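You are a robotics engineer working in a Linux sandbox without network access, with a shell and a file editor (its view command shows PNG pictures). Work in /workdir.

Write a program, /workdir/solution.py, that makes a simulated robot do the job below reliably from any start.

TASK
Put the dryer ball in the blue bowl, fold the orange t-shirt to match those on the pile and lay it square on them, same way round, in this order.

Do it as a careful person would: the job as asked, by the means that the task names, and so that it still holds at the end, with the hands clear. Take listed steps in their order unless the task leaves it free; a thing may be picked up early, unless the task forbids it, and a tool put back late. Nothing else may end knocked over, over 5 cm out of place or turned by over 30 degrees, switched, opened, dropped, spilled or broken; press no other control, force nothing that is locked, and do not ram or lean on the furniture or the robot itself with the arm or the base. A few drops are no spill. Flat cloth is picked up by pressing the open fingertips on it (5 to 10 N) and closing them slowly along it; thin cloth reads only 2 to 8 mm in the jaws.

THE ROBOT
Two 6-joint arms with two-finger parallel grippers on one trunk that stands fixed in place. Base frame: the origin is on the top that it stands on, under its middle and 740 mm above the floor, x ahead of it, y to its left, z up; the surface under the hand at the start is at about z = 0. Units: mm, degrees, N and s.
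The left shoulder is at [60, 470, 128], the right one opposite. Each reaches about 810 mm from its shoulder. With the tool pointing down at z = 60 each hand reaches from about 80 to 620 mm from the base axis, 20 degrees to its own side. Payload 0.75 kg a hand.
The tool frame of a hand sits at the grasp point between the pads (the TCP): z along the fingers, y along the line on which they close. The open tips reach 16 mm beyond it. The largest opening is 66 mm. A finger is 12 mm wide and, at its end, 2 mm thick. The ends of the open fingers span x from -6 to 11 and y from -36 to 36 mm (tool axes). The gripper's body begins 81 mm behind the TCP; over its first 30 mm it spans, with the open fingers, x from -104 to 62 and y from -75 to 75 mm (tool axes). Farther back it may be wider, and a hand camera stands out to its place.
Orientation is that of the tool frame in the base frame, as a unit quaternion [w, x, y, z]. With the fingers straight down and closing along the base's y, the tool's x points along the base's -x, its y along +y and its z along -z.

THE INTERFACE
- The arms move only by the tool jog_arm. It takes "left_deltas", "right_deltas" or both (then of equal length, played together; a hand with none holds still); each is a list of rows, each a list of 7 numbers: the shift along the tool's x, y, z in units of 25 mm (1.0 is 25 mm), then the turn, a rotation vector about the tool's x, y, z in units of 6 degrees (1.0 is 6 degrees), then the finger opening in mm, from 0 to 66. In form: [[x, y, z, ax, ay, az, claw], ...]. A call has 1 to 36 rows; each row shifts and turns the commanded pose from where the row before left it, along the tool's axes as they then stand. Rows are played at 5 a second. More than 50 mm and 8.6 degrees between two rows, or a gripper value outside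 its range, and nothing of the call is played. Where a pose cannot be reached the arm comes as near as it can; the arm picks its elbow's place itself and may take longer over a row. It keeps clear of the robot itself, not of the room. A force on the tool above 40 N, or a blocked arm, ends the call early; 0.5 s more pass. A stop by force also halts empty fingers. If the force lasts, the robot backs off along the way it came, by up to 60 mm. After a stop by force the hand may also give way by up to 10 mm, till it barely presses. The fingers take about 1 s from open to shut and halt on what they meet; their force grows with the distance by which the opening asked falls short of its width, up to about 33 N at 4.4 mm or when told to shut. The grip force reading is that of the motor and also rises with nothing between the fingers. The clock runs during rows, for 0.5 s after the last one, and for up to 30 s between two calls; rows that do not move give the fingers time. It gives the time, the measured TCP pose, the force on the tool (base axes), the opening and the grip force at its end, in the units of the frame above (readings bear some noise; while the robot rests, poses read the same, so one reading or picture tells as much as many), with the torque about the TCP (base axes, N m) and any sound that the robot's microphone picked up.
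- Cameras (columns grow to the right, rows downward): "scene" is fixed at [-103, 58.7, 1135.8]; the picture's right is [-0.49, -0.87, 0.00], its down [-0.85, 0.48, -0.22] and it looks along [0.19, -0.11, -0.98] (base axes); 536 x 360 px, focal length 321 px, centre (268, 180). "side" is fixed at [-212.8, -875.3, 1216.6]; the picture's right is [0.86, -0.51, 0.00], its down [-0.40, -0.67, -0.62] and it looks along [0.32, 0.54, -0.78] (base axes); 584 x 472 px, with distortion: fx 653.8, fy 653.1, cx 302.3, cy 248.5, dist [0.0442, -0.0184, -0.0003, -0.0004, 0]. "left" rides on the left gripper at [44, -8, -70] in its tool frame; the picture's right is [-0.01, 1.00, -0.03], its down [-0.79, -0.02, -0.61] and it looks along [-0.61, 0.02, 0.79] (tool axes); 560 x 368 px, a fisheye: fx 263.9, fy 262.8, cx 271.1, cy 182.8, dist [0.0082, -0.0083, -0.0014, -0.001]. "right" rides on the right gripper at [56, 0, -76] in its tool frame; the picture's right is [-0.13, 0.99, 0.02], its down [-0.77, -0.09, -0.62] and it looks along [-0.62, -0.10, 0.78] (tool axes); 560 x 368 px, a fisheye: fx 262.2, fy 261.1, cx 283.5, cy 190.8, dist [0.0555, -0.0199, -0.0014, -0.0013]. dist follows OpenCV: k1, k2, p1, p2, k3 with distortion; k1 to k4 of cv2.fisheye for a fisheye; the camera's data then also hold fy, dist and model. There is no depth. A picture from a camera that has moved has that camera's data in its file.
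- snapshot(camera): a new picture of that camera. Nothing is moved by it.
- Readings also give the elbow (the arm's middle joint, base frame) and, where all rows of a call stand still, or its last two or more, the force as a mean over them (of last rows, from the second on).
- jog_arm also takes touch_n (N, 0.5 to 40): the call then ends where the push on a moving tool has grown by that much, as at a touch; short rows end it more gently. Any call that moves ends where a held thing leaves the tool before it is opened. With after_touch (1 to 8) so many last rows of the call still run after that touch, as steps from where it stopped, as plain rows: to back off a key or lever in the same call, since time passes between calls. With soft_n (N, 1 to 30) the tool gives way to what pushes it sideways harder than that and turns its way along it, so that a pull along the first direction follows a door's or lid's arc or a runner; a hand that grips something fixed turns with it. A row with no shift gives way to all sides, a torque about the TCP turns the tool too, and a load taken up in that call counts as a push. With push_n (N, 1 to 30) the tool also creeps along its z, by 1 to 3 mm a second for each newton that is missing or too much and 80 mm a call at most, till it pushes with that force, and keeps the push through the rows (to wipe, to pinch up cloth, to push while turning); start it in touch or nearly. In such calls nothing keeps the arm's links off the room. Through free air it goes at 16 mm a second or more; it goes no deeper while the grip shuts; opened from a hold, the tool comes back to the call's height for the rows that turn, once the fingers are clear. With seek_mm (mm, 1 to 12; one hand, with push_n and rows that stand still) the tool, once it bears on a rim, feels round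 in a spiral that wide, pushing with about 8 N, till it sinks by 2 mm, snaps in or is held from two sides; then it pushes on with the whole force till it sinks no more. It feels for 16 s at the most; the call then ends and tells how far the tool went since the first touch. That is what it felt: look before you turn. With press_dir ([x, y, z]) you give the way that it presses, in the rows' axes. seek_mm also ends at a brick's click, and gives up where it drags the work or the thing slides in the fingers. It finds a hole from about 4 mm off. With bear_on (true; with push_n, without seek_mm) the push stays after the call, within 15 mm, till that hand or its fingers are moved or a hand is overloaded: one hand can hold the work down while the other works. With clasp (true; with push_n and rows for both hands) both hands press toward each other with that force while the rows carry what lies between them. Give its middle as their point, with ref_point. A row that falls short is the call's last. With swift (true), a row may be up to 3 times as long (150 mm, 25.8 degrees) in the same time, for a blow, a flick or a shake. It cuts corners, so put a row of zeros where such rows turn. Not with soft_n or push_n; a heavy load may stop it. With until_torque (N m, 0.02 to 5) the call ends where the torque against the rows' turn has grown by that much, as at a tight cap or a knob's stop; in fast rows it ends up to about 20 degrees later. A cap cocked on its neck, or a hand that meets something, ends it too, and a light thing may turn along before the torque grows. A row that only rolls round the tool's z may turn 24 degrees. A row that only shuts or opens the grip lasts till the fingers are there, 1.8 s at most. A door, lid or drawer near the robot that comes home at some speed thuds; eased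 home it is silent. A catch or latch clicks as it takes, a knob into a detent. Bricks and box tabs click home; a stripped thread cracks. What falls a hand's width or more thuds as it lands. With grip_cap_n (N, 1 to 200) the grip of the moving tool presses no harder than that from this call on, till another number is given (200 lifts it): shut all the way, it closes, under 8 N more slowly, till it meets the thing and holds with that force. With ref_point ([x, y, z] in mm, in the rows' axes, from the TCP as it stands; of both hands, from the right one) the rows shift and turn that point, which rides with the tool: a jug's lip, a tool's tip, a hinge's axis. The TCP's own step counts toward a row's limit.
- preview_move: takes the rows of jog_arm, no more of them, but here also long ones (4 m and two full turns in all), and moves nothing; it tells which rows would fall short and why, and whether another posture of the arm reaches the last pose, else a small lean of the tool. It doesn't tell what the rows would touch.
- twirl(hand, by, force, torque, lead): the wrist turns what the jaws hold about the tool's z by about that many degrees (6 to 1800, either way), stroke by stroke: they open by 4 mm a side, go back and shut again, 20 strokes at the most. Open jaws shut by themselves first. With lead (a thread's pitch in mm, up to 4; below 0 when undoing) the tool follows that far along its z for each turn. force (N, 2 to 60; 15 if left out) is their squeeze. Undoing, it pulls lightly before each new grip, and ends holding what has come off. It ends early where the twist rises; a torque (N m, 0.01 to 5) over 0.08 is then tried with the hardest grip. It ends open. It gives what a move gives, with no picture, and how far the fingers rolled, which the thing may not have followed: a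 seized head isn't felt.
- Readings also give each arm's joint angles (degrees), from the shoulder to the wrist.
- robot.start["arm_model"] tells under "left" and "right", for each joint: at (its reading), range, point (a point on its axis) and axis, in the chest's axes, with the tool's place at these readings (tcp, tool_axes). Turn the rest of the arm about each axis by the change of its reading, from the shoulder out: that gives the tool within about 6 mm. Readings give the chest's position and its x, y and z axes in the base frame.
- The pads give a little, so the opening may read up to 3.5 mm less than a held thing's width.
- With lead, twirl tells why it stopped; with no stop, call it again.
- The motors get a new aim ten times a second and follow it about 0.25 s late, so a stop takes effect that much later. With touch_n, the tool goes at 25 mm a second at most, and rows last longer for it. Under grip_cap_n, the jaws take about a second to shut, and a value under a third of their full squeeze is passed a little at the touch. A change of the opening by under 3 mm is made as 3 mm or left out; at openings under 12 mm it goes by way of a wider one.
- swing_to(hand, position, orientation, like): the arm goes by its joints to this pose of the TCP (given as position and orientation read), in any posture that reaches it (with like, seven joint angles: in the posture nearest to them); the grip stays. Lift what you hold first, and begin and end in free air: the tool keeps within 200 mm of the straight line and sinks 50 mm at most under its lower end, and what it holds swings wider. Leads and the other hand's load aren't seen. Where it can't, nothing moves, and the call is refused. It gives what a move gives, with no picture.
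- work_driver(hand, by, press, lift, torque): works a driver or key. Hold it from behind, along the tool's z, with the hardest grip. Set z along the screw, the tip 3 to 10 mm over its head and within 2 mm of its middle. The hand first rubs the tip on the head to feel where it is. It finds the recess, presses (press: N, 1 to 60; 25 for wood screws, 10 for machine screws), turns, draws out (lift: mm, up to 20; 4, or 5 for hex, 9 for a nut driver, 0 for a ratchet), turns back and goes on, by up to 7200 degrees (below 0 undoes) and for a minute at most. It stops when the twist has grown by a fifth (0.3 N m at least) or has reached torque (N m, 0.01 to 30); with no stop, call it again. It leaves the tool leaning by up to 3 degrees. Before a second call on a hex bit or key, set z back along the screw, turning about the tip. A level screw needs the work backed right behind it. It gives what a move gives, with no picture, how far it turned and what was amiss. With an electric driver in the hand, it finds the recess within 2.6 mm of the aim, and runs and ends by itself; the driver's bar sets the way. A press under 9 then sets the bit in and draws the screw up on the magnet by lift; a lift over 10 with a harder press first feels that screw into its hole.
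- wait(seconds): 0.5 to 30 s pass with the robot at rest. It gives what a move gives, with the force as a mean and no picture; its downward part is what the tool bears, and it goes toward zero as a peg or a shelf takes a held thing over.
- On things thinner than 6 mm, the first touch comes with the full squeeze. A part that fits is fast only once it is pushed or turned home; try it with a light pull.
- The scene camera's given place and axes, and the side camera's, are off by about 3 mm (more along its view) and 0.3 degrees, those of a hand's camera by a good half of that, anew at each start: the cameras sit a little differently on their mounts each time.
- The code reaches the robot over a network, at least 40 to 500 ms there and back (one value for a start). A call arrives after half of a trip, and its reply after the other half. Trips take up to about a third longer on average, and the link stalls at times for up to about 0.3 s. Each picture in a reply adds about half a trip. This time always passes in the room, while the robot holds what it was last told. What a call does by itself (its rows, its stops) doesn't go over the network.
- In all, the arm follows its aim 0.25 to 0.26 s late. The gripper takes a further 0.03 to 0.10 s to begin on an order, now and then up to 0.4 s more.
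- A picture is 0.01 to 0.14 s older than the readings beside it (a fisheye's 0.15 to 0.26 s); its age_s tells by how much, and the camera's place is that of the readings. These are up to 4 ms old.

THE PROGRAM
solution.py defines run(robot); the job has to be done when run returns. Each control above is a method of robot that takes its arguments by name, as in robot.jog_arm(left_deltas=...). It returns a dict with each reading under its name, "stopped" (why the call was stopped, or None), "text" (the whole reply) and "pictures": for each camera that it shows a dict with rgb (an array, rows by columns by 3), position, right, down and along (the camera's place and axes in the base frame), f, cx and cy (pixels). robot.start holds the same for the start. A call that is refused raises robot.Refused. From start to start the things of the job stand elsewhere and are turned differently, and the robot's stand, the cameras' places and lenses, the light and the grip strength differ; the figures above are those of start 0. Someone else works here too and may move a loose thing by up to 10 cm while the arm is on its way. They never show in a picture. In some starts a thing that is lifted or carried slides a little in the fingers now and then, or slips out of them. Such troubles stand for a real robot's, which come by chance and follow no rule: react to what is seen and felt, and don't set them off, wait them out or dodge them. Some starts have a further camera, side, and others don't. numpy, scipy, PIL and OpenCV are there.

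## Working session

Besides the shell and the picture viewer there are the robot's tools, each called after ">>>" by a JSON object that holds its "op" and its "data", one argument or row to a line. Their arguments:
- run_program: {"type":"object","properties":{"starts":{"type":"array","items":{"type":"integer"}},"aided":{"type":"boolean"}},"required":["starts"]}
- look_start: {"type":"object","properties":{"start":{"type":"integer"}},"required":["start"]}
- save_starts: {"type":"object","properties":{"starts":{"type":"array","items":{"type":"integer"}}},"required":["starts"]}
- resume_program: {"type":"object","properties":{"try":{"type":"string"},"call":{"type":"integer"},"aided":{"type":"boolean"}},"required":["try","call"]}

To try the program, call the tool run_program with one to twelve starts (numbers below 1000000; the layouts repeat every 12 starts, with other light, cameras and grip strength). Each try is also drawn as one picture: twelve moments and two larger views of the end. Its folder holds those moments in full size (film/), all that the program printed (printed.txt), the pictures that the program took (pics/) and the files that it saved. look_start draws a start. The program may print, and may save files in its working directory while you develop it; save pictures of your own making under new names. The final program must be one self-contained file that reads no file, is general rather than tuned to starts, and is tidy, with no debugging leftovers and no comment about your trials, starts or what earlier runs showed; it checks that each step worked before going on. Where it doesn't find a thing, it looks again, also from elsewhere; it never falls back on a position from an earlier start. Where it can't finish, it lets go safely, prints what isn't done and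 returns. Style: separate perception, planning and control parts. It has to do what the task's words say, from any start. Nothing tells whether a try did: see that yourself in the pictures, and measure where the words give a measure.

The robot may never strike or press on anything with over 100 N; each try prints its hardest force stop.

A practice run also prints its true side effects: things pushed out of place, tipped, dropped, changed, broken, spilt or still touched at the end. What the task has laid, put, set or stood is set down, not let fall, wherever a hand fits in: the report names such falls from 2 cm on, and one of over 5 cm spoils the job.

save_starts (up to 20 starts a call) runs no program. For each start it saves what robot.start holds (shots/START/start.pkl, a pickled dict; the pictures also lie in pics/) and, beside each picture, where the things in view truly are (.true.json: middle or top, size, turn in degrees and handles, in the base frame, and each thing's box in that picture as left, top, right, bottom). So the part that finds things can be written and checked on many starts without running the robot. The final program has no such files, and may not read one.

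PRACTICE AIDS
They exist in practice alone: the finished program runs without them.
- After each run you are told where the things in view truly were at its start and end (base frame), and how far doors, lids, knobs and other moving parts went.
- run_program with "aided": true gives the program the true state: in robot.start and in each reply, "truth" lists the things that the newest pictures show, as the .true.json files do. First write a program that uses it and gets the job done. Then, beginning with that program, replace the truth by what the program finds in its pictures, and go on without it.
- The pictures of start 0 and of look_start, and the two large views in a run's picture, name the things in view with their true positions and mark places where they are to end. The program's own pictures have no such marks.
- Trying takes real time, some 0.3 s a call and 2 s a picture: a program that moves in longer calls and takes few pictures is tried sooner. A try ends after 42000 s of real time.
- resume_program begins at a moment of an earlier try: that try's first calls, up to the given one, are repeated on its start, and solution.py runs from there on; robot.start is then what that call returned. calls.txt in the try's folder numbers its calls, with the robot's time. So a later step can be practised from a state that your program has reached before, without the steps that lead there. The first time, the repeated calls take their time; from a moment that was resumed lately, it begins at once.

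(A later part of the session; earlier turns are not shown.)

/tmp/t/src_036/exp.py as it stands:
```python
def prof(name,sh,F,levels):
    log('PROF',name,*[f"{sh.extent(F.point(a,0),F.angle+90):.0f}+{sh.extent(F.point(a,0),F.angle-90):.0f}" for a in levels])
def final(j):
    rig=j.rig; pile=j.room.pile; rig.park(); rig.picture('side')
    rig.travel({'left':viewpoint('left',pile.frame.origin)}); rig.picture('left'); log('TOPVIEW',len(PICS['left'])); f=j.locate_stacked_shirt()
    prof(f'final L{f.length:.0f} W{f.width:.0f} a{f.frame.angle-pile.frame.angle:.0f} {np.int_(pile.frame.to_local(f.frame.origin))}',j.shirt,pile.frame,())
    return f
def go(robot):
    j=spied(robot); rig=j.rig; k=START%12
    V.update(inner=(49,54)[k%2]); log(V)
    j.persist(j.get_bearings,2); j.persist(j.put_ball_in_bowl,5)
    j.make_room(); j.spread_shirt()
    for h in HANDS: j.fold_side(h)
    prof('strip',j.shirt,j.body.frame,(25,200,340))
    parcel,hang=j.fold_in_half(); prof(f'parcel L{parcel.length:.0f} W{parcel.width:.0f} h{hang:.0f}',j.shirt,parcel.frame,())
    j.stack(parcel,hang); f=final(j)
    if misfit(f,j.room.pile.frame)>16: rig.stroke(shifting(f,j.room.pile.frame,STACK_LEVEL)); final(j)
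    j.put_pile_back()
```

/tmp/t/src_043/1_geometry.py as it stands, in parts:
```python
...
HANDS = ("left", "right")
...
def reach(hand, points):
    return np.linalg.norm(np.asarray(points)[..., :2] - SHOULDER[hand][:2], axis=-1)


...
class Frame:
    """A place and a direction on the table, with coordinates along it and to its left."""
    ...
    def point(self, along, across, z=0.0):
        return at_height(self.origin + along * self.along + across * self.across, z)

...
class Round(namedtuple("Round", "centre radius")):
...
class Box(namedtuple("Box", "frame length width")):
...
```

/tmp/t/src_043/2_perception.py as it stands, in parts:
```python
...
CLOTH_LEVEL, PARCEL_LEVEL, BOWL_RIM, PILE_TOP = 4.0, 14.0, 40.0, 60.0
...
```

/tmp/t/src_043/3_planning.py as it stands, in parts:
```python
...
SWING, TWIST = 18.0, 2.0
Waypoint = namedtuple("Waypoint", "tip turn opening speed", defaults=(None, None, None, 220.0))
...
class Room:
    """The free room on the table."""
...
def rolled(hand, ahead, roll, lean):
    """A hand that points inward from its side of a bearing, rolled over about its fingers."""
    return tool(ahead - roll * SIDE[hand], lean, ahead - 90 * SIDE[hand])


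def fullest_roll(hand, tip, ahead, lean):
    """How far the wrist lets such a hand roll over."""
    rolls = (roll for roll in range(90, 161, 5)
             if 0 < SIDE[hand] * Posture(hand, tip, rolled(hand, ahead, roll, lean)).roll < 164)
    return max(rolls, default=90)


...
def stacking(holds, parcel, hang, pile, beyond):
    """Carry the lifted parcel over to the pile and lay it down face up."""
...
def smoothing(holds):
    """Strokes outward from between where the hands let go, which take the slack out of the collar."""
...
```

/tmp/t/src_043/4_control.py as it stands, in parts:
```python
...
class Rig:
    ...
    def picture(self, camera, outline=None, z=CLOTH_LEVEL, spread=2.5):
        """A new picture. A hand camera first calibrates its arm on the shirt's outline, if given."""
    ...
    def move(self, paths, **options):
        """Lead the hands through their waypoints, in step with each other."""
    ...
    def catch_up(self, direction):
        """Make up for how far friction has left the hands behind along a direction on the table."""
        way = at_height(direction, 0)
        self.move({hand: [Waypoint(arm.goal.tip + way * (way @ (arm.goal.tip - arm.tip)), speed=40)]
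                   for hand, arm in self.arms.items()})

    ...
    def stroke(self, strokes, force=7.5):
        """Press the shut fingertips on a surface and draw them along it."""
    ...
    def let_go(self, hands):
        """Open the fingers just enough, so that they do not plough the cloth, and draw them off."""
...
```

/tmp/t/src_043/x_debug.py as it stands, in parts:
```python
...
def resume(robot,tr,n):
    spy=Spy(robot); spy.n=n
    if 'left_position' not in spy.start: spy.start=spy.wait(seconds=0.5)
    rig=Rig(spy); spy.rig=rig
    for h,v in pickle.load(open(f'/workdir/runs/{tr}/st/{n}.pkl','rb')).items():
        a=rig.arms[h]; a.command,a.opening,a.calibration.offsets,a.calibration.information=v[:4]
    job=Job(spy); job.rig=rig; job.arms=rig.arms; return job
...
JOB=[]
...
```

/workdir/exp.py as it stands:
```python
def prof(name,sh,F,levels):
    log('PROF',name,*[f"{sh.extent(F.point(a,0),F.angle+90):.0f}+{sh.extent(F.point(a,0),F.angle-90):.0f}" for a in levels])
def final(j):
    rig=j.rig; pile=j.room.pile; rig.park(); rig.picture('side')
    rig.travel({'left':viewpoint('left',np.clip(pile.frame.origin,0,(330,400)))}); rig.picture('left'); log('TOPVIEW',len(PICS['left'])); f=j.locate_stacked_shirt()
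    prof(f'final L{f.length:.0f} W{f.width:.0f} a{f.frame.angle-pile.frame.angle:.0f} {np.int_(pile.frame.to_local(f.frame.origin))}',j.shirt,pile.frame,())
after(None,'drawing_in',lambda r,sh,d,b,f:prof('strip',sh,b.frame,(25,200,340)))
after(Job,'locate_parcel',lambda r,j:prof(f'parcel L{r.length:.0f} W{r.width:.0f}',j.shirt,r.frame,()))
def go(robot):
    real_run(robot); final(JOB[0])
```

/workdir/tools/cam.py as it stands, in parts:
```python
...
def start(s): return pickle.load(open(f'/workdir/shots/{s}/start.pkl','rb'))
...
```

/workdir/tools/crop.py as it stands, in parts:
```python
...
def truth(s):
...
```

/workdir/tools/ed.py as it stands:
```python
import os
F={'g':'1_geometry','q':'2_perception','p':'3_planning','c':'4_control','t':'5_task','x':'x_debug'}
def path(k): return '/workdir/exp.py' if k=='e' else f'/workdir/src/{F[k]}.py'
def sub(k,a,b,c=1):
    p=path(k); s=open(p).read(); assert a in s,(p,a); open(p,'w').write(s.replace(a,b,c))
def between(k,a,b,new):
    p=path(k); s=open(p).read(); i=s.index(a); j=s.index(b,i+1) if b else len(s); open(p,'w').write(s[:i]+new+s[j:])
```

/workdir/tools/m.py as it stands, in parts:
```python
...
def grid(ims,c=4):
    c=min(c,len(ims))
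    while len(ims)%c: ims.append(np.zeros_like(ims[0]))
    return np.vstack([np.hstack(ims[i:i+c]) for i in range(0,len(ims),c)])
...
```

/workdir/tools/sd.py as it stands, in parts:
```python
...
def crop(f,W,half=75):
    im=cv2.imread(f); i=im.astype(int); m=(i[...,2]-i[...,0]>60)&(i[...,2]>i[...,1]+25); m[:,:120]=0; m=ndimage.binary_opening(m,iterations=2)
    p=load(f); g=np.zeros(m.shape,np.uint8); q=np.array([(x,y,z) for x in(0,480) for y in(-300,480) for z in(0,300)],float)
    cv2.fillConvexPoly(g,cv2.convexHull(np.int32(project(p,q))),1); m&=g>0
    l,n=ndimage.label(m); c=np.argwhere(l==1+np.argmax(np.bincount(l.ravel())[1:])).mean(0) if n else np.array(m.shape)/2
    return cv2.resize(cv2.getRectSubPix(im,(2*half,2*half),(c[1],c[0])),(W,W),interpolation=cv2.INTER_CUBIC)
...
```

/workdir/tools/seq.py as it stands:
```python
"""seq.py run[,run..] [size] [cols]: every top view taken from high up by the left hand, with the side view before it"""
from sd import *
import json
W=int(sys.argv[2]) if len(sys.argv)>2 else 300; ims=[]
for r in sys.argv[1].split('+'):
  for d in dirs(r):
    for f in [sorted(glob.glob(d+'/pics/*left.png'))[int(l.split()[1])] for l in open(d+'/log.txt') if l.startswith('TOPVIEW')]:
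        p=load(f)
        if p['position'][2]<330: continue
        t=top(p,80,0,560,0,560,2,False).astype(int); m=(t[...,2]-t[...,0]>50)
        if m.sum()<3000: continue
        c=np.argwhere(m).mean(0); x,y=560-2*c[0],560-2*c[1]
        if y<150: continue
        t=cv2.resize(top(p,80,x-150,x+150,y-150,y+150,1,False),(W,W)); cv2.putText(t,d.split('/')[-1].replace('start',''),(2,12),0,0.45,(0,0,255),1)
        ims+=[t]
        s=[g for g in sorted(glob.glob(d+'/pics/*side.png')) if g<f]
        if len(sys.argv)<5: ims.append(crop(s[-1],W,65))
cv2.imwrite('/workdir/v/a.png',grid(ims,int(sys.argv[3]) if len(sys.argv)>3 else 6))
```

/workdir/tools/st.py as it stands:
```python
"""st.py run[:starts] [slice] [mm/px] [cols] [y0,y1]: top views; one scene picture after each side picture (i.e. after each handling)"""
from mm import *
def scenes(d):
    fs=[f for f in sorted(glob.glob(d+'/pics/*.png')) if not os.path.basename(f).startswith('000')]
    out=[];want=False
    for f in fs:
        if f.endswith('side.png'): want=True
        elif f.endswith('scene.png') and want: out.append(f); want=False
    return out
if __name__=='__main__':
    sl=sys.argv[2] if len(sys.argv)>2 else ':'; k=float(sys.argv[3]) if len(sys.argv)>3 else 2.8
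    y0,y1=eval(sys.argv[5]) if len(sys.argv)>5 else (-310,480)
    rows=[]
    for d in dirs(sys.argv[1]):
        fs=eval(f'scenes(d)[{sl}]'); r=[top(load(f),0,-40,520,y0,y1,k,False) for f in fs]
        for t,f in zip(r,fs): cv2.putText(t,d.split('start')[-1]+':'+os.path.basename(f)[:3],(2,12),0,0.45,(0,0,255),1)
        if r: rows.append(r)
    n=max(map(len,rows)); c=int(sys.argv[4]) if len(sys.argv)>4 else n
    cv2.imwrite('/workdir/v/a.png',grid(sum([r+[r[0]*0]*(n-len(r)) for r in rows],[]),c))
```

View /workdir/v/a.png

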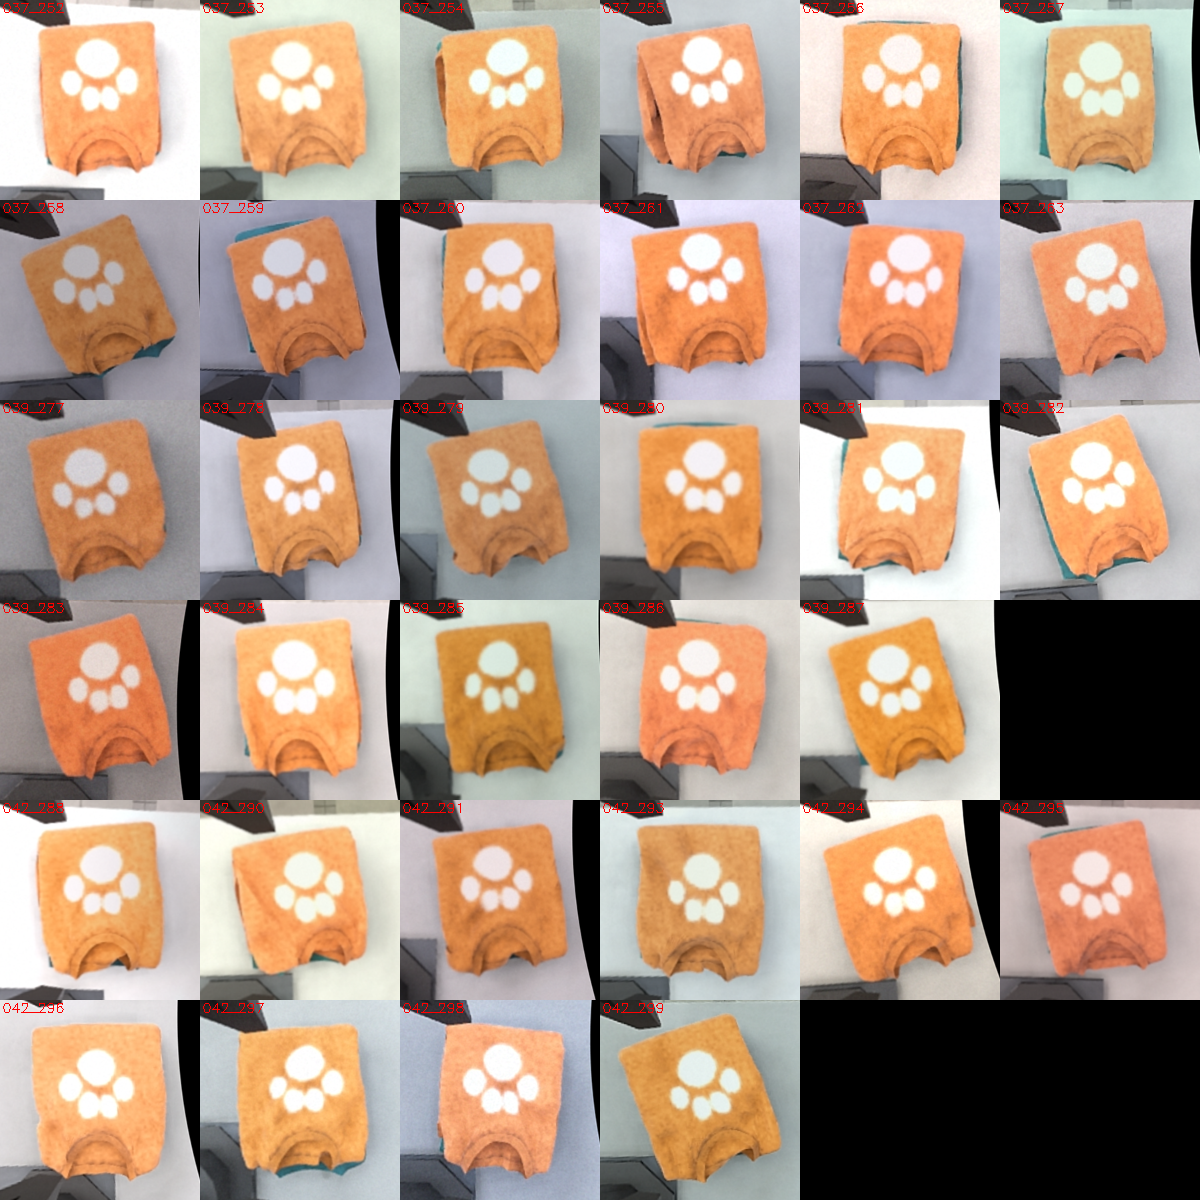

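```bash
cd /workdir; tools/lg 043_start309 34 200; tools/lg 043_start302 52 200 | head -32; tail -32 runs/043_start309/calls.txt | cut -c1-100
```

```text
[153 235s/1077] _lg/let_go r[101 -14 64] e[ -2 -1 -15] F[ 0 0 -6] w23.8 L35
PROF strip 74+75 88+89 88+91
PROF strip 76+73 88+87 88+91
[159 243s/1086] fold_in_half/take l[84 48 47] e[2 0 5] F[1 0 3] w35.6 L14 | r[ 89 -73 48] e[0 1 6] F[1 2 3] w31.4 L13
[163 246s/1097] pinch/press l[82 46 2] e[ 2 -2 6] F[ 1 -2 5] w35.6 L14 | r[ 86 -73 2] e[-2 3 6] F[0 1 5] w31.4 L13
[164 246s/1107] pinch/press l[82 44 2] e[ 2 -4 9] F[ 0 1 10] w35.6 L15 | r[ 86 -70 2] e[-2 5 8] F[0 1 9] w31.2 L14
[165 248s/1130] take/pinch l[93 39 2] e[-3 -3 9] F[-3 6 11] w2.8 L15 | r[ 97 -66 2] e[-6 4 8] F[-4 -6 12] w2.6 L14
[166 251s/1157] fold_in_half/carry l[112 43 195] e[ -1 1 -10] F[ 0 -1 -5] w2.6 L13 | r[116 -70 194] e[ -2 -1 -11] F[ 0 0 -5] w2.6 L12
[170 256s/1219] fold_in_half/lay l[369 43 30] e[-1 1 0] F[-13 10 0] w2.4 L42 | r[366 -72 28] e[-3 0 -2] F[-12 -9 -1] w2.4 L41
[172 257s/1237] _lg/let_go l[369 43 30] e[-1 1 0] F[-13 10 0] w24.4 L42 | r[366 -72 29] e[-3 1 -1] F[-5 -3 2] w24.4 L42
[173 258s/1255] _lg/let_go l[383 49 76] e[ -2 1 -17] F[ 0 0 -4] w24.4 L42 | r[383 -78 89] e[-1 1 -3] F[-13 -11 -2] w24.4 L42
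PROF parcel L243 W187
PROF parcel L243 W187
found the pile Box(frame=F([202.  268.8],2.2), length=np.float64(214.0772205136176), width=np.float64(178.00023819487183))
shift -0.05849619528346973
   beyond 40
[180 267s/1264] lift_parcel/take l[371 61 59] e[0 0 4] F[ 0 -1 4] w46.0 L11 | r[374 -84 58] e[0 0 4] F[1 1 4] w41.6 L11
[184 270s/1276] pinch/press l[371 61 5] e[1 0 7] F[ 1 -1 8] w46.2 L11 | r[375 -82 4] e[0 1 5] F[ 2 0 11] w41.6 L11
[185 272s/1330] take/pinch l[375 31 4] e[ 4 -3 11] F[ 4 -3 12] w5.0 L24 | r[377 -54 3] e[4 3 9] F[ 4 1 10] w6.4 L22
[186 275s/1401] lift_parcel/carry l[244 47 176] e[-1 -2 -4] F[ 6 -7 0] w4.8 L54 | r[246 -80 176] e[-2 2 -4] F[5 8 0] w6.0 L54
[188 283s/1552] stack/carry l[181 334 92] e[34 -3 7] F[ 4 -5 2] w4.8 L16 | r[178 207 93] e[31 2 2] F[0 4 2] w5.2 L37
[189 285s/1580] stack/carry l[148 333 87] e[ 2 -4 2] F[ 3 -6 1] w4.8 L16 | r[148 205 77] e[ 1 1 -14] F[ 4 22 1] w5.4 L36
[190 286s/1596] stack/catch_up l[147 332 88] e[ 2 -4 3] F[ 4 -6 0] w4.8 L16 | r[148 205 77] e[ 3 0 -14] F[ 4 22 1] w5.4 L36
[192 288s/1635] _lg/let_go l[146 335 87] e[ 1 -1 2] F[ 3 -3 2] w23.6 L15 | r[145 205 75] e[ 1 0 -15] F[ 3 14 0] w24.4 L36
[193 289s/1652] _lg/let_go l[142 344 143] e[-3 0 -4] F[ 0 -1 -5] w23.6 L15 | r[142 189 140] e[ -2 0 -24] F[ 0 0 -4] w24.4 L35
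[194 290s/1653] stack/stroke l[145 317 133] e[-1 1 1] F[-1 2 2] w0.0 L15 | r[145 221 128] e[-1 -2 -4] F[ 0 -6 0] w0.0 L40
[195 292s/1667] stroke/press l[149 314 72] e[1 0 4] F[0 1 4] w0.0 L15 | r[145 229 70] e[-2 3 14] F[ 0 4 11] w0.0 L42
[196 293s/1683] stroke/press l[149 313 70] e[ 1 -1 4] F[1 0 6] w0.0 L15
[197 294s/1711] stack/stroke l[150 340 69] e[ 2 -5 3] F[ 2 -6 3] w0.0 L16 | r[144 214 70] e[-6 9 14] F[ 2 18 9] w0.0 L39
[198 296s/1730] stack/stroke l[148 341 128] e[-2 0 -4] F[ 1 -1 -5] w0.0 L15 | r[143 212 127] e[-1 -2 -5] F[ -3 -18 -3] w0.0 L36
shift -0.3921497888746269
[203 306s/1738] go/final l[202 305 367] e[ 0 1 -3] F[ 0 0 -4] w65.6 L20
TOPVIEW 9
PROF final L217 W186 a0 [ 6 -4]
NOTE drag [  1.4 -23.7] 14.0
[195 288s/1262] bring_pile_in_reach/stroke l[366 86 76] e[1 1 4] F[ 1 -1 4] w0.0 L14 | r[258 -33 76] e[ 2 -3 4] F[0 1 4] w0.0 L14
[196 290s/1272] stroke/press l[366 86 9] e[3 2 5] F[ 1 -1 4] w0.0 L14 | r[255 -29 10] e[ 1 -2 6] F[1 1 4] w0.0 L14
[197 291s/1285] stroke/press l[367 86 5] e[3 2 5] F[ 1 -1 4] w0.0 L14 | r[256 -28 8] e[ 2 -1 7] F[ 0 -1 7] w0.0 L14
[198 292s/1299] stroke/press l[367 85 3] e[4 1 7] F[ 0 -1 8] w0.0 L15
[199 293s/1327] bring_pile_in_reach/stroke l[371 55 3] e[5 3 7] F[-7 10 9] w0.0 L15 | r[256 -51 7] e[-1 7 7] F[2 9 7] w0.0 L15
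[200 294s/1347] bring_pile_in_reach/stroke l[365 58 55] e[ -6 3 -17] F[ 0 -1 -6] w0.0 L14 | r[255 -58 58] e[ -1 -7 -13] F[ 1 0 -6] w0.0 L12
[202 302s/1352] bring_pile_in_reach/slide_pile l[335 435 47] e[3 1 2] F[1 1 5] w66.0 L27
[203 305s/1355] slide_pile/feel_table l[337 436 32] e[5 1 6] F[1 1 4] w13.5 L27
[204 306s/1355] slide_pile/feel_table l[337 436 21] e[5 1 4] F[1 0 4] w13.5 L27
[205 306s/1356] slide_pile/feel_table l[337 436 18] e[5 2 3] F[1 1 4] w13.5 L27
[206 307s/1356] slide_pile/feel_table l[337 436 17] e[5 2 4] F[2 0 4] w13.5 L27
[207 308s/1357] slide_pile/feel_table l[337 436 14] e[5 2 3] F[2 0 4] w13.5 L27
[208 309s/1358] slide_pile/feel_table l[335 435 12] e[3 1 3] F[2 2 4] w13.5 L27
[209 310s/1358] slide_pile/feel_table l[336 435 10] e[4 1 3] F[1 1 4] w13.5 L27
[210 310s/1359] slide_pile/feel_table l[336 435 8] e[4 1 4] F[2 1 5] w13.5 L27
[211 311s/1359] slide_pile/feel_table l[336 435 6] e[4 1 3] F[1 1 4] w13.5 L27
[212 312s/1360] slide_pile/feel_table l[336 435 5] e[4 1 4] F[2 1 5] w13.5 L27
[213 313s/1361] slide_pile/feel_table l[336 435 3] e[4 1 4] F[1 3 8] w13.5 L27
[214 313s/1361] slide_pile/feel_table l[336 435 3] e[4 1 6] F[-4 3 18] w13.6 L27
[215 317s/1366] bring_pile_in_reach/slide_pile l[337 400 18] e[-3 -2 -2] F[-4 -2 -3] w66.0 L28
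[216 322s/1369] bring_pile_in_reach/slide_pile l[337 500 192] e[-3 0 -6] F[-1 -1 -5] w66.0 L0
found the pile Box(frame=F([307.2 274.3],-2.7), length=np.float64(212.8733663364331), width=np.float64(177.0067388907442))
shift -90.40137254248324
   beyond 40
[220 325s/1374] lift_parcel/take l[365 78 57] e[5 3 2] F[1 0 4] w46.4 L12 | r[368 -72 59] e[0 0 4] F[-2 0 3] w46.5 L10
[224 327s/1389] pinch/press l[358 73 5] e[3 1 6] F[ 1 0 14] w46.8 L12 | r[369 -71 6] e[0 1 8] F[ 1 0 11] w46.8 L10
[225 330s/1451] take/pinch l[361 41 2] e[ 4 -3 8] F[ 4 -4 11] w5.3 L24 | r[374 -43 7] e[ 7 1 13] F[ 4 2 13] w8.4 L23
[226 333s/1523] lift_parcel/carry l[238 61 166] e[-2 1 -7] F[ 6 -9 0] w5.1 L54 | r[245 -72 171] e[-2 -1 -2] F[6 9 0] w7.8 L54
[228 341s/1670] stack/carry l[305 340 95] e[44 -6 10] F[ 8 -1 -1] w5.0 L36 | r[295 211 97] e[44 -4 6] F[-2 -4 1] w7.5 L40
[229 342s/1709] stack/carry l[262 344 85] e[ 1 -3 0] F[ 7 -2 0] w5.0 L34 | r[259 211 80] e[ 8 -3 -11] F[ 8 21 1] w7.7 L36
[230 343s/1731] stack/catch_up l[260 344 85] e[ 0 -2 0] F[ 6 -3 -1] w5.1 L34 | r[251 211 80] e[ 9 -4 -11] F[ 8 21 1] w7.8 L36
175 262.2 s snapshot
176 262.5 s snapshot
177 262.8 s snapshot
178 263.2 s snapshot
179 263.4 s snapshot
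180 267.2 s jog_arm
181 267.3 s snapshot
182 267.6 s snapshot
183 267.8 s snapshot
184 269.6 s jog_arm
185 272.2 s jog_arm
186 275.2 s jog_arm
187 275.3 s snapshot
188 283.4 s jog_arm
189 284.9 s jog_arm
190 285.7 s jog_arm
191 285.8 s snapshot
192 287.6 s jog_arm
193 289.0 s jog_arm
194 290.1 s jog_arm
195 291.9 s jog_arm
196 292.8 s jog_arm
197 294.2 s jog_arm
198 295.6 s jog_arm
199 301.7 s jog_arm
200 301.8 s snapshot
201 302.1 s snapshot
202 302.4 s snapshot
203 305.9 s jog_arm
204 306.0 s snapshot
205 309.5 s jog_arm
206 309.6 s snapshot
```

```bash
cd /workdir; cp exp.py /tmp/t/exp_batch.py; cat >> exp.py <<'E'
CASES={309:(187,243,((202.,268.8),2.2)),302:(227,236,((307.2,274.3),-2.7))}
STEPWISE=True
def go(robot):
    st=309 if robot.start['time_s']<300 else 302
    n,L,pf=CASES[st]
    j=resume(robot.r,f'043_start{st}',n); JOB.insert(0,j); rig=j.rig
    pile=Box(Frame(*pf),214,178); j.room=Room(Frame((460,0),0),Round(np.array([240.,-350]),60),pile)
    parcel=Box(Frame((300,0),0),L,185); hang=L-63
    holds={h:a.goal for h,a in j.arms.items()}
    P=stacking(holds,parcel,hang,pile,34)
    if STEPWISE:
        rig.move({h:p[:4] for h,p in P.items()})
        for i in range(4,len(P['left'])+1):
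            for c in ('side','left','right'): rig.picture(c)
            if i<len(P['left']): rig.move({h:p[i:i+1] for h,p in P.items()})
    else: rig.move(P)
    holds={h:p[-1] for h,p in P.items()}
    rig.catch_up(pile.frame.along); rig.let_go(HANDS); rig.picture('side'); rig.stroke(smoothing(holds))
    final(j)
E
./mk; grep -n 'pictures' src/x_debug.py
```

```text
unused ['START']
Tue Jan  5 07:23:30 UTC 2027
70:    elif 'side' in s.robot.start['pictures']: s.picture('side')
```

>>> {"op": "resume_program", "data": {
  "try": "043_start309",
  "call": 187,
  "aided": true
}}

```text
start 309: the program ran to its end; ended at 314 s after 34 calls; force stops 0; side effects: none; picture: runs/044_start309/film.png
truly, at the start (base frame, mm): dryer ball middle [-4.0, 279.0, 23.0], turned 82.0 degrees; blue bowl top [240.0, -349.0, 2.0], turned 61.0 degrees; orange t-shirt middle [230.0, 13.0, 19.0], its own corners (two of the hem, then the upper outer ends) [[270.0, 0.0, 1.0], [285.0, 20.0, -1.0], [231.0, 109.0, -1.0], [325.0, -87.0, 0.0]], the middle of its top edge [225.0, -36.0, -1.0], 29% lying open; folded t-shirt middle [204.0, 274.0, 50.0], turned 92.0 degrees; enamel bowl middle [240.0, -349.0, 18.0], turned 61.0 degrees; folded t-shirt middle [196.0, 268.0, 29.0], turned 93.0 degrees; folded t-shirt middle [204.0, 277.0, 8.0], turned 90.0 degrees
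truly, at the end (base frame, mm): dryer ball middle [237.0, -352.0, 27.0], turned 9.0 degrees; blue bowl top [240.0, -349.0, 2.0], turned 61.0 degrees; orange t-shirt middle [217.0, 268.0, 74.0], its own corners (two of the hem, then the upper outer ends) [[165.0, 257.0, 65.0], [152.0, 301.0, 64.0], [195.0, 232.0, 78.0], [164.0, 255.0, 79.0]], the middle of its top edge [140.0, 273.0, 62.0], 26% lying open; enamel bowl middle [240.0, -349.0, 18.0], turned 61.0 degrees; folded t-shirt middle [204.0, 274.0, 50.0], turned 92.0 degrees; folded t-shirt middle [196.0, 268.0, 29.0], turned 93.0 degrees; folded t-shirt middle [204.0, 277.0, 8.0], turned 90.0 degrees; side brush middle [192.0, 840.0, 39.0], turned 91.0 degrees
```

```bash
cd /workdir; ls runs/044_start309/pics | grep png | tr '\n' ' '; tools/lg 044_start309 30 170; cat > /tmp/t/v3.py <<'E'
import sys; sys.path.insert(0,'/workdir/tools')
from st import *
from sd import crop
W=300; d='/workdir/runs/'+sys.argv[1]
rows=[]
for c in sys.argv[2].split(','):
    fs=[f for f in sorted(glob.glob(d+f'/pics/*{c}.png')) if not os.path.basename(f).startswith('000')][-6:] if c!='side' else [f for f in sorted(glob.glob(d+f'/pics/*{c}.png')) if not os.path.basename(f).startswith('000')][:6]
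    r=[crop(f,W,70) if c=='side' else cv2.resize(cv2.imread(f)[:,60:500],(W,W),interpolation=cv2.INTER_AREA) for f in fs]
    rows+=r+[r[0]*0]*(6-len(r))
cv2.imwrite('/workdir/v/a.png',grid(rows,6))
E
rm -f v/a.png; cd tools; python /tmp/t/v3.py 044_start309 side,left,right
```

```text
219_scene.png 221_side.png 222_left.png 223_right.png 225_side.png 226_left.png 227_right.png 229_side.png 230_left.png 231_right.png 233_side.png 234_left.png 235_right.png 237_side.png 238_left.png 239_right.png 244_side.png 251_side.png 253_left.png 255_scene.png [188 281s/67] run/go l[308 328 201] e[ 61 274 34] F[ 7 -1 2] w4.8 L44 | r[304 202 195] e[ 60 274 29] F[-5 -7 -2] w5.4 L52
   true ball [237.0, -352.0, 27.0]
[192 283s/100] run/go l[244 333 143] e[ -4 279 -23] F[ 5 -2 2] w4.6 L30 | r[239 208 143] e[ -5 280 -23] F[1 4 2] w5.2 L43
[196 285s/128] run/go l[204 337 105] e[-44 283 -62] F[ 5 -4 2] w4.8 L21 | r[202 211 103] e[-43 283 -63] F[1 5 3] w5.2 L39
[200 287s/159] run/go l[183 339 90] e[-64 286 -77] F[ 3 -4 2] w4.8 L16 | r[181 212 87] e[-63 284 -79] F[0 0 3] w5.2 L37
[204 289s/192] run/go l[151 338 86] e[-96 285 -81] F[ 3 -6 1] w4.8 L16 | r[152 211 74] e[-93 283 -92] F[ 4 22 2] w5.4 L36
[208 290s/216] go/catch_up l[148 339 86] e[-99 286 -81] F[ 5 -6 0] w4.8 L16 | r[150 211 74] e[-94 283 -92] F[ 4 16 0] w5.4 L36
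[209 293s/247] _lg/let_go l[148 341 85] e[-99 288 -82] F[ 2 -2 2] w23.6 L15 | r[148 210 70] e[-96 282 -96] F[ 2 15 0] w24.4 L35
[210 294s/263] _lg/let_go l[145 350 140] e[-102 297 -26] F[ 1 -1 -4] w23.6 L15 | r[144 195 135] e[-100 267 -31] F[ 0 1 -5] w24.4 L35
[212 295s/265] go/stroke l[149 322 132] e[-99 269 -35] F[0 0 4] w0.0 L15 | r[150 226 123] e[-94 298 -43] F[ -3 -16 -2] w0.0 L40
[213 297s/278] stroke/press l[150 320 69] e[-97 267 -98] F[1 1 5] w0.0 L15 | r[150 237 67] e[-94 309 -99] F[ 1 4 11] w0.0 L42
[214 298s/301] go/stroke l[150 348 68] e[-97 295 -98] F[ 4 -4 3] w0.0 L15 | r[148 221 67] e[ -96 293 -100] F[ 1 15 8] w0.0 L39
[215 300s/318] go/stroke l[148 348 126] e[-99 295 -41] F[ 1 0 -5] w0.0 L15 | r[148 220 124] e[-96 292 -43] F[ -3 -18 -3] w0.0 L37
[218 310s/326] go/final l[205 312 365] e[-43 259 199] F[ 0 1 -3] w65.6 L20
TOPVIEW 6
   truth 221 [[165, 257, 65], [152, 301, 64], [195, 232, 78], [164, 255, 79]] neck [140.0, 273.0, 62.0] open 0.26 top 94.0 box [[101, 347], [108, 193], [316, 183], [305, 
   slab 221 204.0 274.0 50.0 92.0
   slab 221 196.0 268.0 29.0 93.0
   slab 221 204.0 277.0 8.0 90.0
PROF final L217 W186 a0 [ 4 -4]
```

View /workdir/v/a.png

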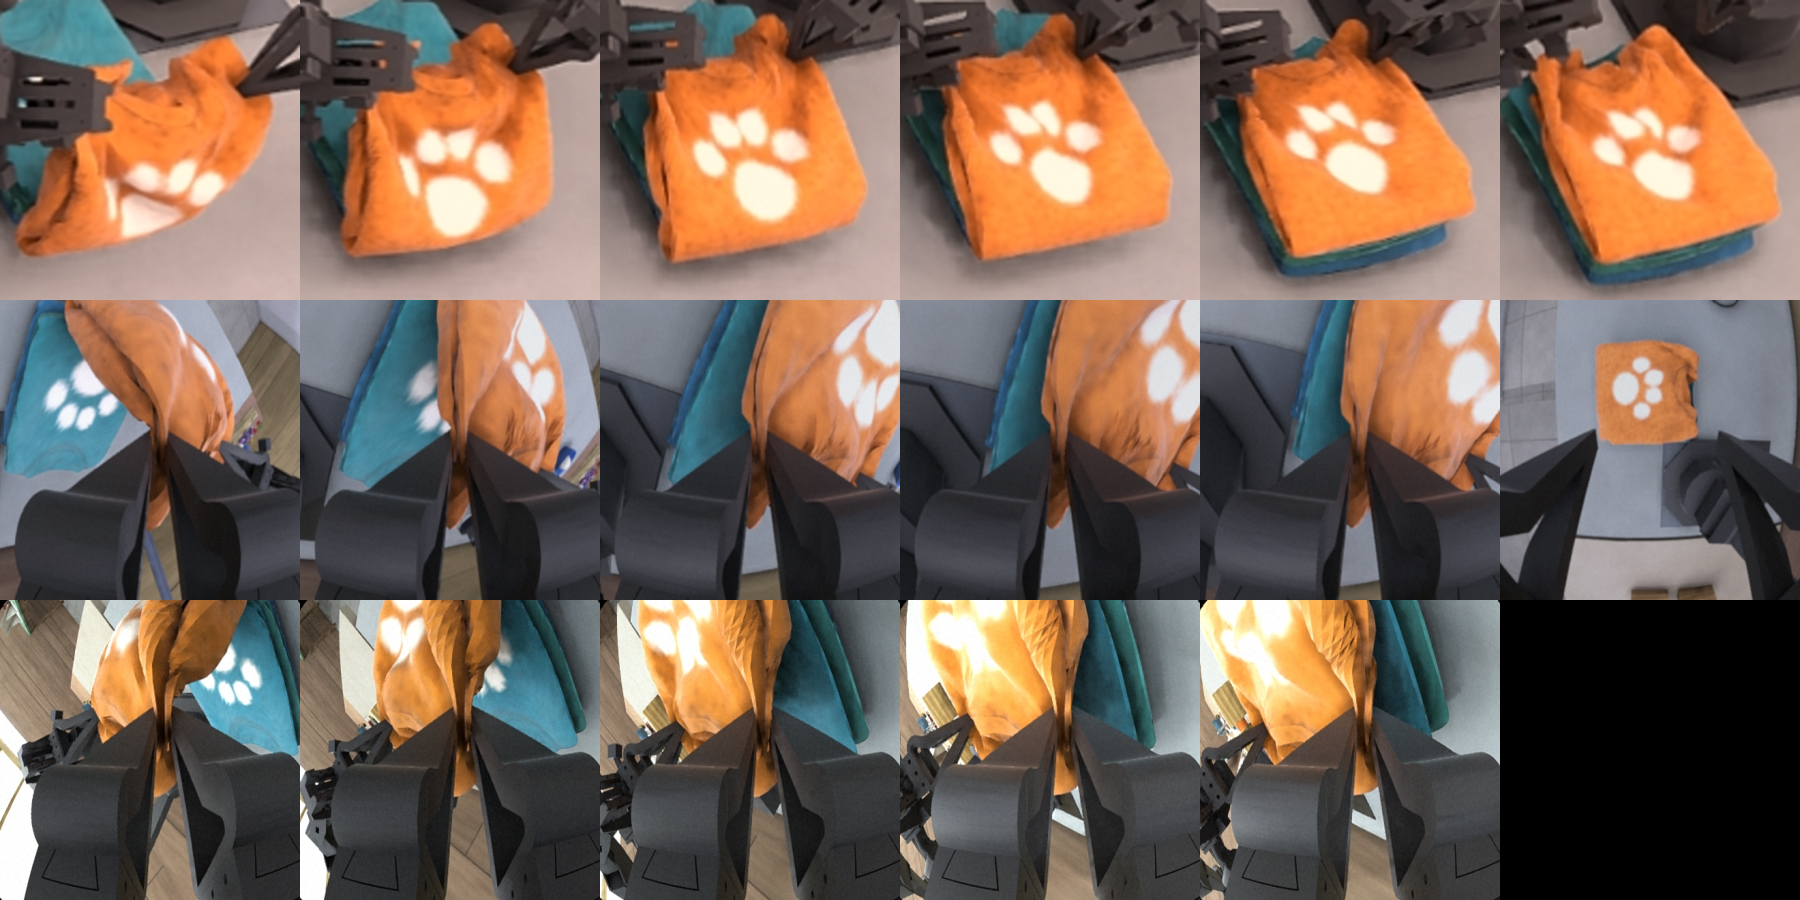

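```bash
cd /workdir; python - <<'E'
import sys; sys.path.insert(0,'/workdir/tools')
from ed import *
sub('e',"STEPWISE=True",'''STEPWISE=True
D,H=0,58
def laying_on(fold, hand, hang, beyond):
    end = fold.point(-hang, 0, PILE_TOP + 24)
    lean = np.interp(reach(hand, end), (100, 250), (0, 38))
    roll = fullest_roll(hand, end, fold.angle, lean) - 90
    path = [Waypoint(fold.point(beyond - 90, -SWING, PILE_TOP + hang + 30),
                     rolled(hand, fold.angle, 90 + 0.8 * roll, 55), speed=100)]
    for back, up in ((0, 1.06), (0.3, 0.76), (0.66, 0.44), (0.9, 0.34)):
        turn = rolled(hand, fold.angle, 90 + max(back, 0.8) * roll, 55 + back * (lean - 55))
        tip = fold.point(beyond - back * hang, -SWING * (1 - back), PILE_TOP + 4 + up * hang)
        path.append(Waypoint(tip, turn, speed=110))
    turn = rolled(hand, fold.angle, 90 + roll, lean)
    return path + [Waypoint(fold.point(D-hang,0,PILE_TOP+H+np.interp(reach(hand, fold.origin), (400, 700), (0, 10))), turn, speed=60), Waypoint(end, turn, speed=50)]
''')
sub('e',"j=resume(robot.r,f'043_start{st}',n); JOB.insert(0,j); rig=j.rig","j=resume(robot.r,f'043_start{st}',n); JOB.insert(0,j); rig=j.rig; rig.robot.rig=rig")
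sub('e',"for c in ('side','left','right'): rig.picture(c)","for c in ('side','scene'): rig.picture(c)")
E
./mk
```

```text
unused ['START']
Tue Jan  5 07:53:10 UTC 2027
```

>>> {"op": "resume_program", "data": {
  "try": "043_start309",
  "call": 187,
  "aided": true
}}

```text
start 309: the program ran to its end; ended at 313 s after 29 calls; force stops 0; side effects: none; picture: runs/045_start309/film.png
truly, at the start (base frame, mm): dryer ball middle [-4.0, 279.0, 23.0], turned 82.0 degrees; blue bowl top [240.0, -349.0, 2.0], turned 61.0 degrees; orange t-shirt middle [230.0, 13.0, 19.0], its own corners (two of the hem, then the upper outer ends) [[270.0, 0.0, 1.0], [285.0, 20.0, -1.0], [231.0, 109.0, -1.0], [325.0, -87.0, 0.0]], the middle of its top edge [225.0, -36.0, -1.0], 29% lying open; folded t-shirt middle [204.0, 274.0, 50.0], turned 92.0 degrees; enamel bowl middle [240.0, -349.0, 18.0], turned 61.0 degrees; folded t-shirt middle [196.0, 268.0, 29.0], turned 93.0 degrees; folded t-shirt middle [204.0, 277.0, 8.0], turned 90.0 degrees
truly, at the end (base frame, mm): dryer ball middle [237.0, -352.0, 27.0], turned 9.0 degrees; blue bowl top [240.0, -349.0, 2.0], turned 61.0 degrees; orange t-shirt middle [210.0, 271.0, 75.0], its own corners (two of the hem, then the upper outer ends) [[163.0, 263.0, 71.0], [152.0, 308.0, 65.0], [187.0, 234.0, 80.0], [159.0, 261.0, 83.0]], the middle of its top edge [108.0, 279.0, 62.0], 26% lying open; enamel bowl middle [240.0, -349.0, 18.0], turned 61.0 degrees; folded t-shirt middle [204.0, 274.0, 50.0], turned 92.0 degrees; folded t-shirt middle [196.0, 268.0, 29.0], turned 93.0 degrees; folded t-shirt middle [204.0, 277.0, 8.0], turned 90.0 degrees; side brush middle [192.0, 840.0, 39.0], turned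 91.0 degrees
```

```bash
cd /workdir; r=$(ls runs | tail -1); tools/lg $r 50 190 | grep -v slab; rm -f v/a.png; cd tools; python /tmp/t/v3.py $r side,left
```

```text
[188 281s/69] run/go l[306 323 202] e[ 0 -2 2] F[ 6 -1 2] w4.8 L44 | r[302 196 201] e[-5 3 0] F[-1 0 1] w5.4 L53
   true ball [237.0, -352.0, 27.0]
   truth 190 [[320, 251, 178], [312, 295, 191], [324, 224, 163], [330, 252, 189]] neck [275.0, 267.0, 171.0] open 0.11 top 233.0 box [[277, 331], [274, 200], [360, 174], [343, 347]]
[191 283s/95] run/go l[241 328 145] e[-1 -3 2] F[ 5 -2 3] w4.8 L30 | r[237 201 145] e[-5 2 2] F[-1 1 1] w5.2 L43
   truth 193 [[257, 256, 121], [248, 302, 134], [271, 228, 108], [266, 257, 134]] neck [214.0, 271.0, 110.0] open 0.17 top 175.0 box [[212, 332], [210, 207], [340, 175], [336, 352]]
[194 285s/125] run/go l[198 332 128] e[-1 -3 3] F[ 5 -4 3] w4.8 L20 | r[194 204 122] e[-4 0 -3] F[ -5 -14 -2] w5.2 L38
   truth 196 [[214, 261, 103], [204, 307, 116], [238, 233, 94], [223, 261, 117]] neck [171.0, 276.0, 88.0] open 0.21 top 149.0 box [[166, 209], [338, 178], [335, 351], [168, 337]]
[197 287s/160] run/go l[147 333 121] e[ 1 -3 3] F[ 4 -6 2] w4.8 L16 | r[144 207 114] e[ -3 2 -14] F[ 2 14 0] w5.2 L36
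   truth 199 [[163, 264, 96], [153, 309, 106], [189, 236, 86], [171, 263, 109]] neck [121.0, 279.0, 78.0] open 0.23 top 140.0 box [[112, 214], [304, 184], [301, 356], [118, 340]]
[200 289s/196] run/go l[147 333 87] e[ 0 -3 3] F[ 0 -2 4] w4.8 L16 | r[143 206 78] e[-3 1 -6] F[ 2 15 3] w5.4 L36
   truth 202 [[160, 262, 76], [150, 309, 78], [189, 234, 77], [164, 263, 88]] neck [116.0, 280.0, 62.0] open 0.23 top 107.0 box [[115, 208], [304, 183], [300, 356], [118, 340]]
[203 290s/220] go/catch_up l[147 333 87] e[ 1 -3 3] F[ 1 -1 4] w4.8 L16 | r[143 206 78] e[-6 1 -6] F[-1 2 0] w5.4 L36
[204 292s/248] _lg/let_go l[147 334 86] e[ 1 -2 2] F[ 2 -3 0] w23.6 L16 | r[146 204 76] e[-3 -1 -8] F[1 6 1] w24.4 L36
[205 294s/264] _lg/let_go l[145 344 142] e[-2 1 -3] F[ 0 -1 -4] w23.6 L15 | r[147 188 131] e[ -2 -2 -26] F[ 0 2 -5] w24.4 L34
[207 295s/266] go/stroke l[145 317 133] e[-1 1 1] F[-1 2 1] w0.0 L15 | r[146 219 126] e[ 0 -4 -6] F[ -2 -17 -2] w0.0 L40
[208 296s/281] stroke/press l[149 313 72] e[ 2 -2 4] F[1 0 6] w0.0 L15 | r[147 231 71] e[ 1 3 15] F[ 1 2 10] w0.0 L42
[209 298s/306] go/stroke l[148 341 71] e[ 1 -4 3] F[ 3 -4 4] w0.0 L16 | r[145 216 70] e[-5 9 14] F[ 2 18 9] w0.0 L39
[210 300s/326] go/stroke l[146 342 128] e[-2 0 -4] F[ 0 0 -5] w0.0 L15 | r[145 214 127] e[ 0 -2 -5] F[ -2 -18 -4] w0.0 L36
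[213 309s/334] go/final l[201 306 367] e[-1 2 -3] F[ 0 1 -4] w65.6 L19
TOPVIEW 1
   truth 216 [[163, 263, 71], [152, 308, 65], [187, 234, 80], [159, 261, 83]] neck [108.0, 279.0, 62.0] open 0.26 top 96.0 box [[97, 195], [304, 183], [299, 356], [103, 357]]
PROF final L222 W189 a-3 [-7  0]
```

View /workdir/v/a.png

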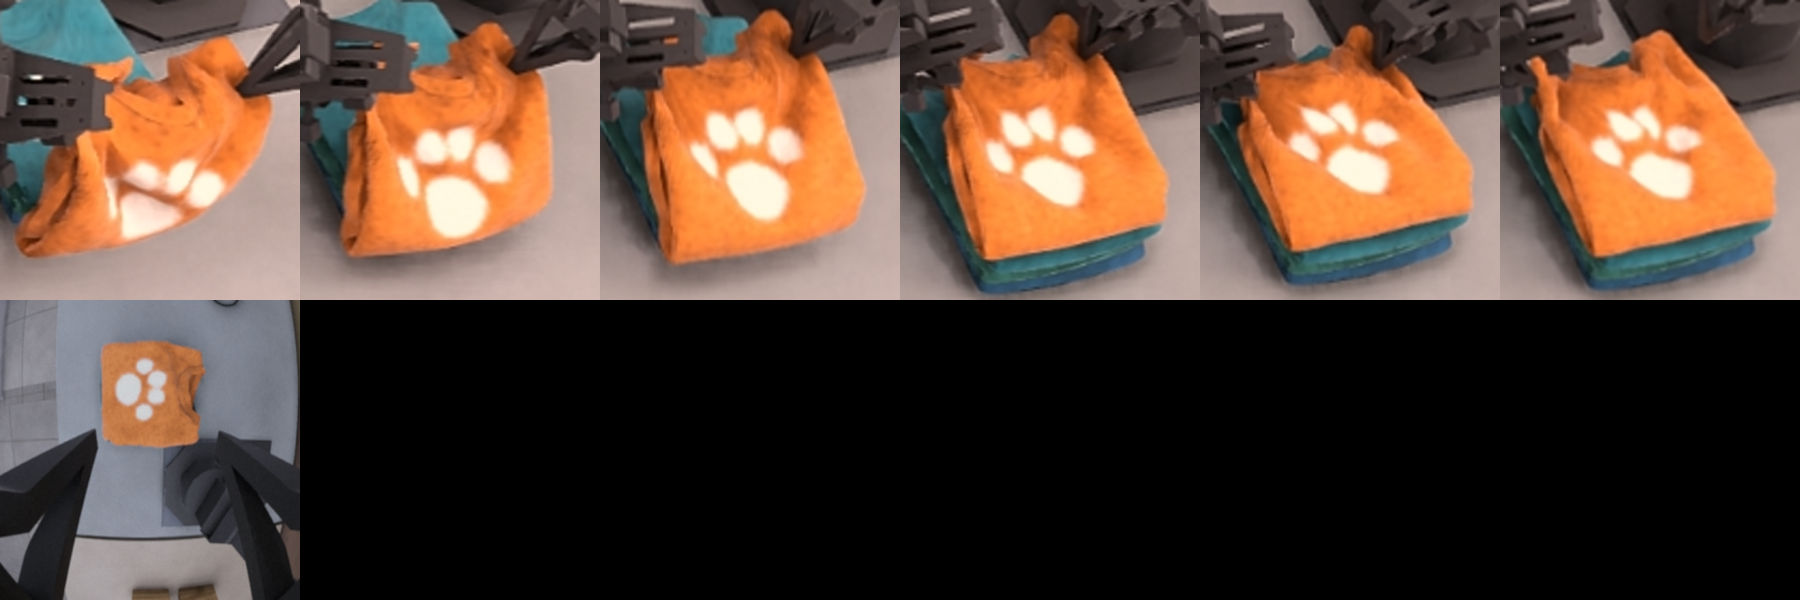

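```bash
cd /workdir/tools; rm -f ../v/a.png; python seq.py 044+045 400 4
```

```text
Traceback (most recent call last):
  File "/workdir/tools/seq.py", line 7, in <module>
    for f in [sorted(glob.glob(d+'/pics/*left.png'))[int(l.split()[1])] for l in open(d+'/log.txt') if l.startswith('TOPVIEW')]:
              ~~~~~~~~~~~~~~~~~~~~~~~~~~~~~~~~~~~~~~^^^^^^^^^^^^^^^^^^^
IndexError: list index out of range
```

View /workdir/v/a.png

```text
The path /workdir/v/a.png does not exist. Please provide a valid path.
```

```bash
cd /workdir/tools; sed -i "s|for f in \[sorted(glob.glob(d+'/pics/\*left.png'))\[int(l.split()\[1\])\] for l in open(d+'/log.txt') if l.startswith('TOPVIEW')\]:|for f in [[g for g in sorted(glob.glob(d+'/pics/*left.png')) if '/000_' not in g][int(l.split()[1])-1] for l in open(d+'/log.txt') if l.startswith('TOPVIEW')]:|" seq.py; python seq.py 044+045 400 4
```

```text
(no output)
```

View /workdir/v/a.png

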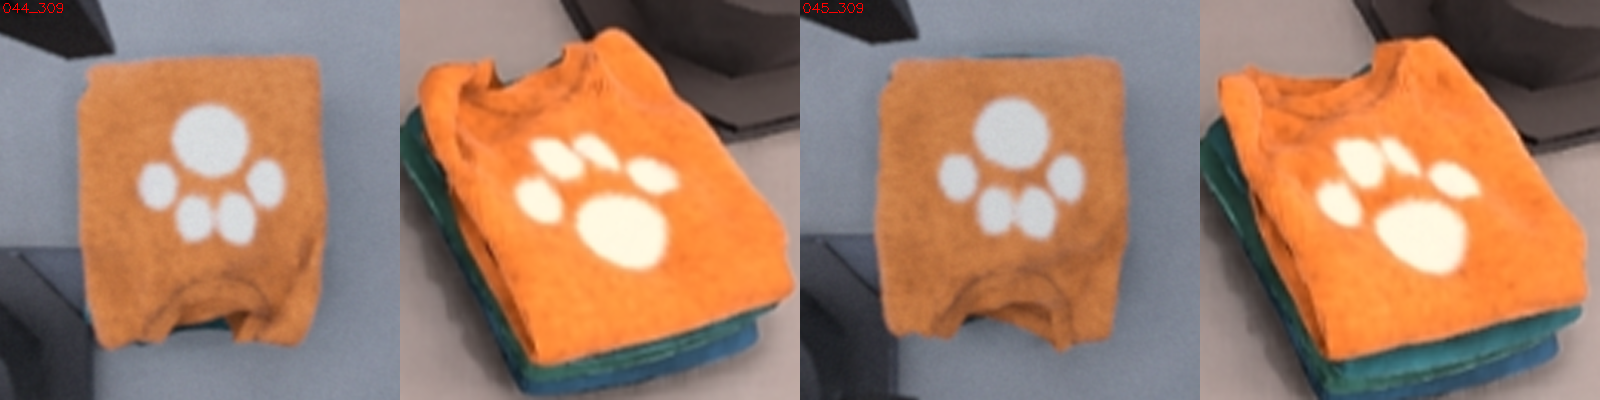

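```bash
cd /workdir; python - <<'E'
import sys; sys.path.insert(0,'/workdir/tools')
from ed import *
between('e',"D,H=0,58","def go(robot):",'''D,H,ROLL=6,50,188
def laying_on(fold, hand, hang, beyond):
    end = fold.point(-hang, 0, PILE_TOP + 24)
    lean = np.interp(reach(hand, end), (100, 250), (0, 38))
    path = [Waypoint(fold.point(beyond - 90, -SWING, PILE_TOP + hang + 30),
                     rolled(hand, fold.angle, 146, 55), speed=100)]
    for back, up in ((0, 1.06), (0.3, 0.76), (0.66, 0.44), (0.9, 0.30)):
        turn = rolled(hand, fold.angle, np.interp(back,(0.3,0.9),(146,ROLL)), 55 + back * (lean - 55))
        tip = fold.point(beyond - back * hang, -SWING * (1 - back), PILE_TOP + 4 + up * hang)
        path.append(Waypoint(tip, turn, speed=110))
    turn = rolled(hand, fold.angle, ROLL, lean)
    return path + [Waypoint(fold.point(D-hang,0,PILE_TOP+H+np.interp(reach(hand, fold.origin), (400, 700), (0, 12))), turn, speed=60), Waypoint(end, turn, speed=50)]
''')
E
./mk; cat > /tmp/t/after.sh <<'E'
cd /workdir; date; r=$(ls runs | tail -1); tools/lg $r 50 190 | grep -v 'slab\|true ball\|stroke\|final l' | sed 's/truth.*neck/   neck/'; rm -f v/a.png; cd tools; python /tmp/t/v3.py $r side; cp ../v/a.png /tmp/t/b.png; python seq.py ${r%%_*} 300 6; python -c "
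import cv2,numpy as np
a,b=cv2.imread('/tmp/t/b.png'),cv2.imread('/workdir/v/a.png'); cv2.imwrite('/workdir/v/a.png',np.hstack([a[:,300:600],a[:,900:1800],b[:,:600]]))"
E
```

```text
unused ['START']
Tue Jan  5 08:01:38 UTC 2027
```

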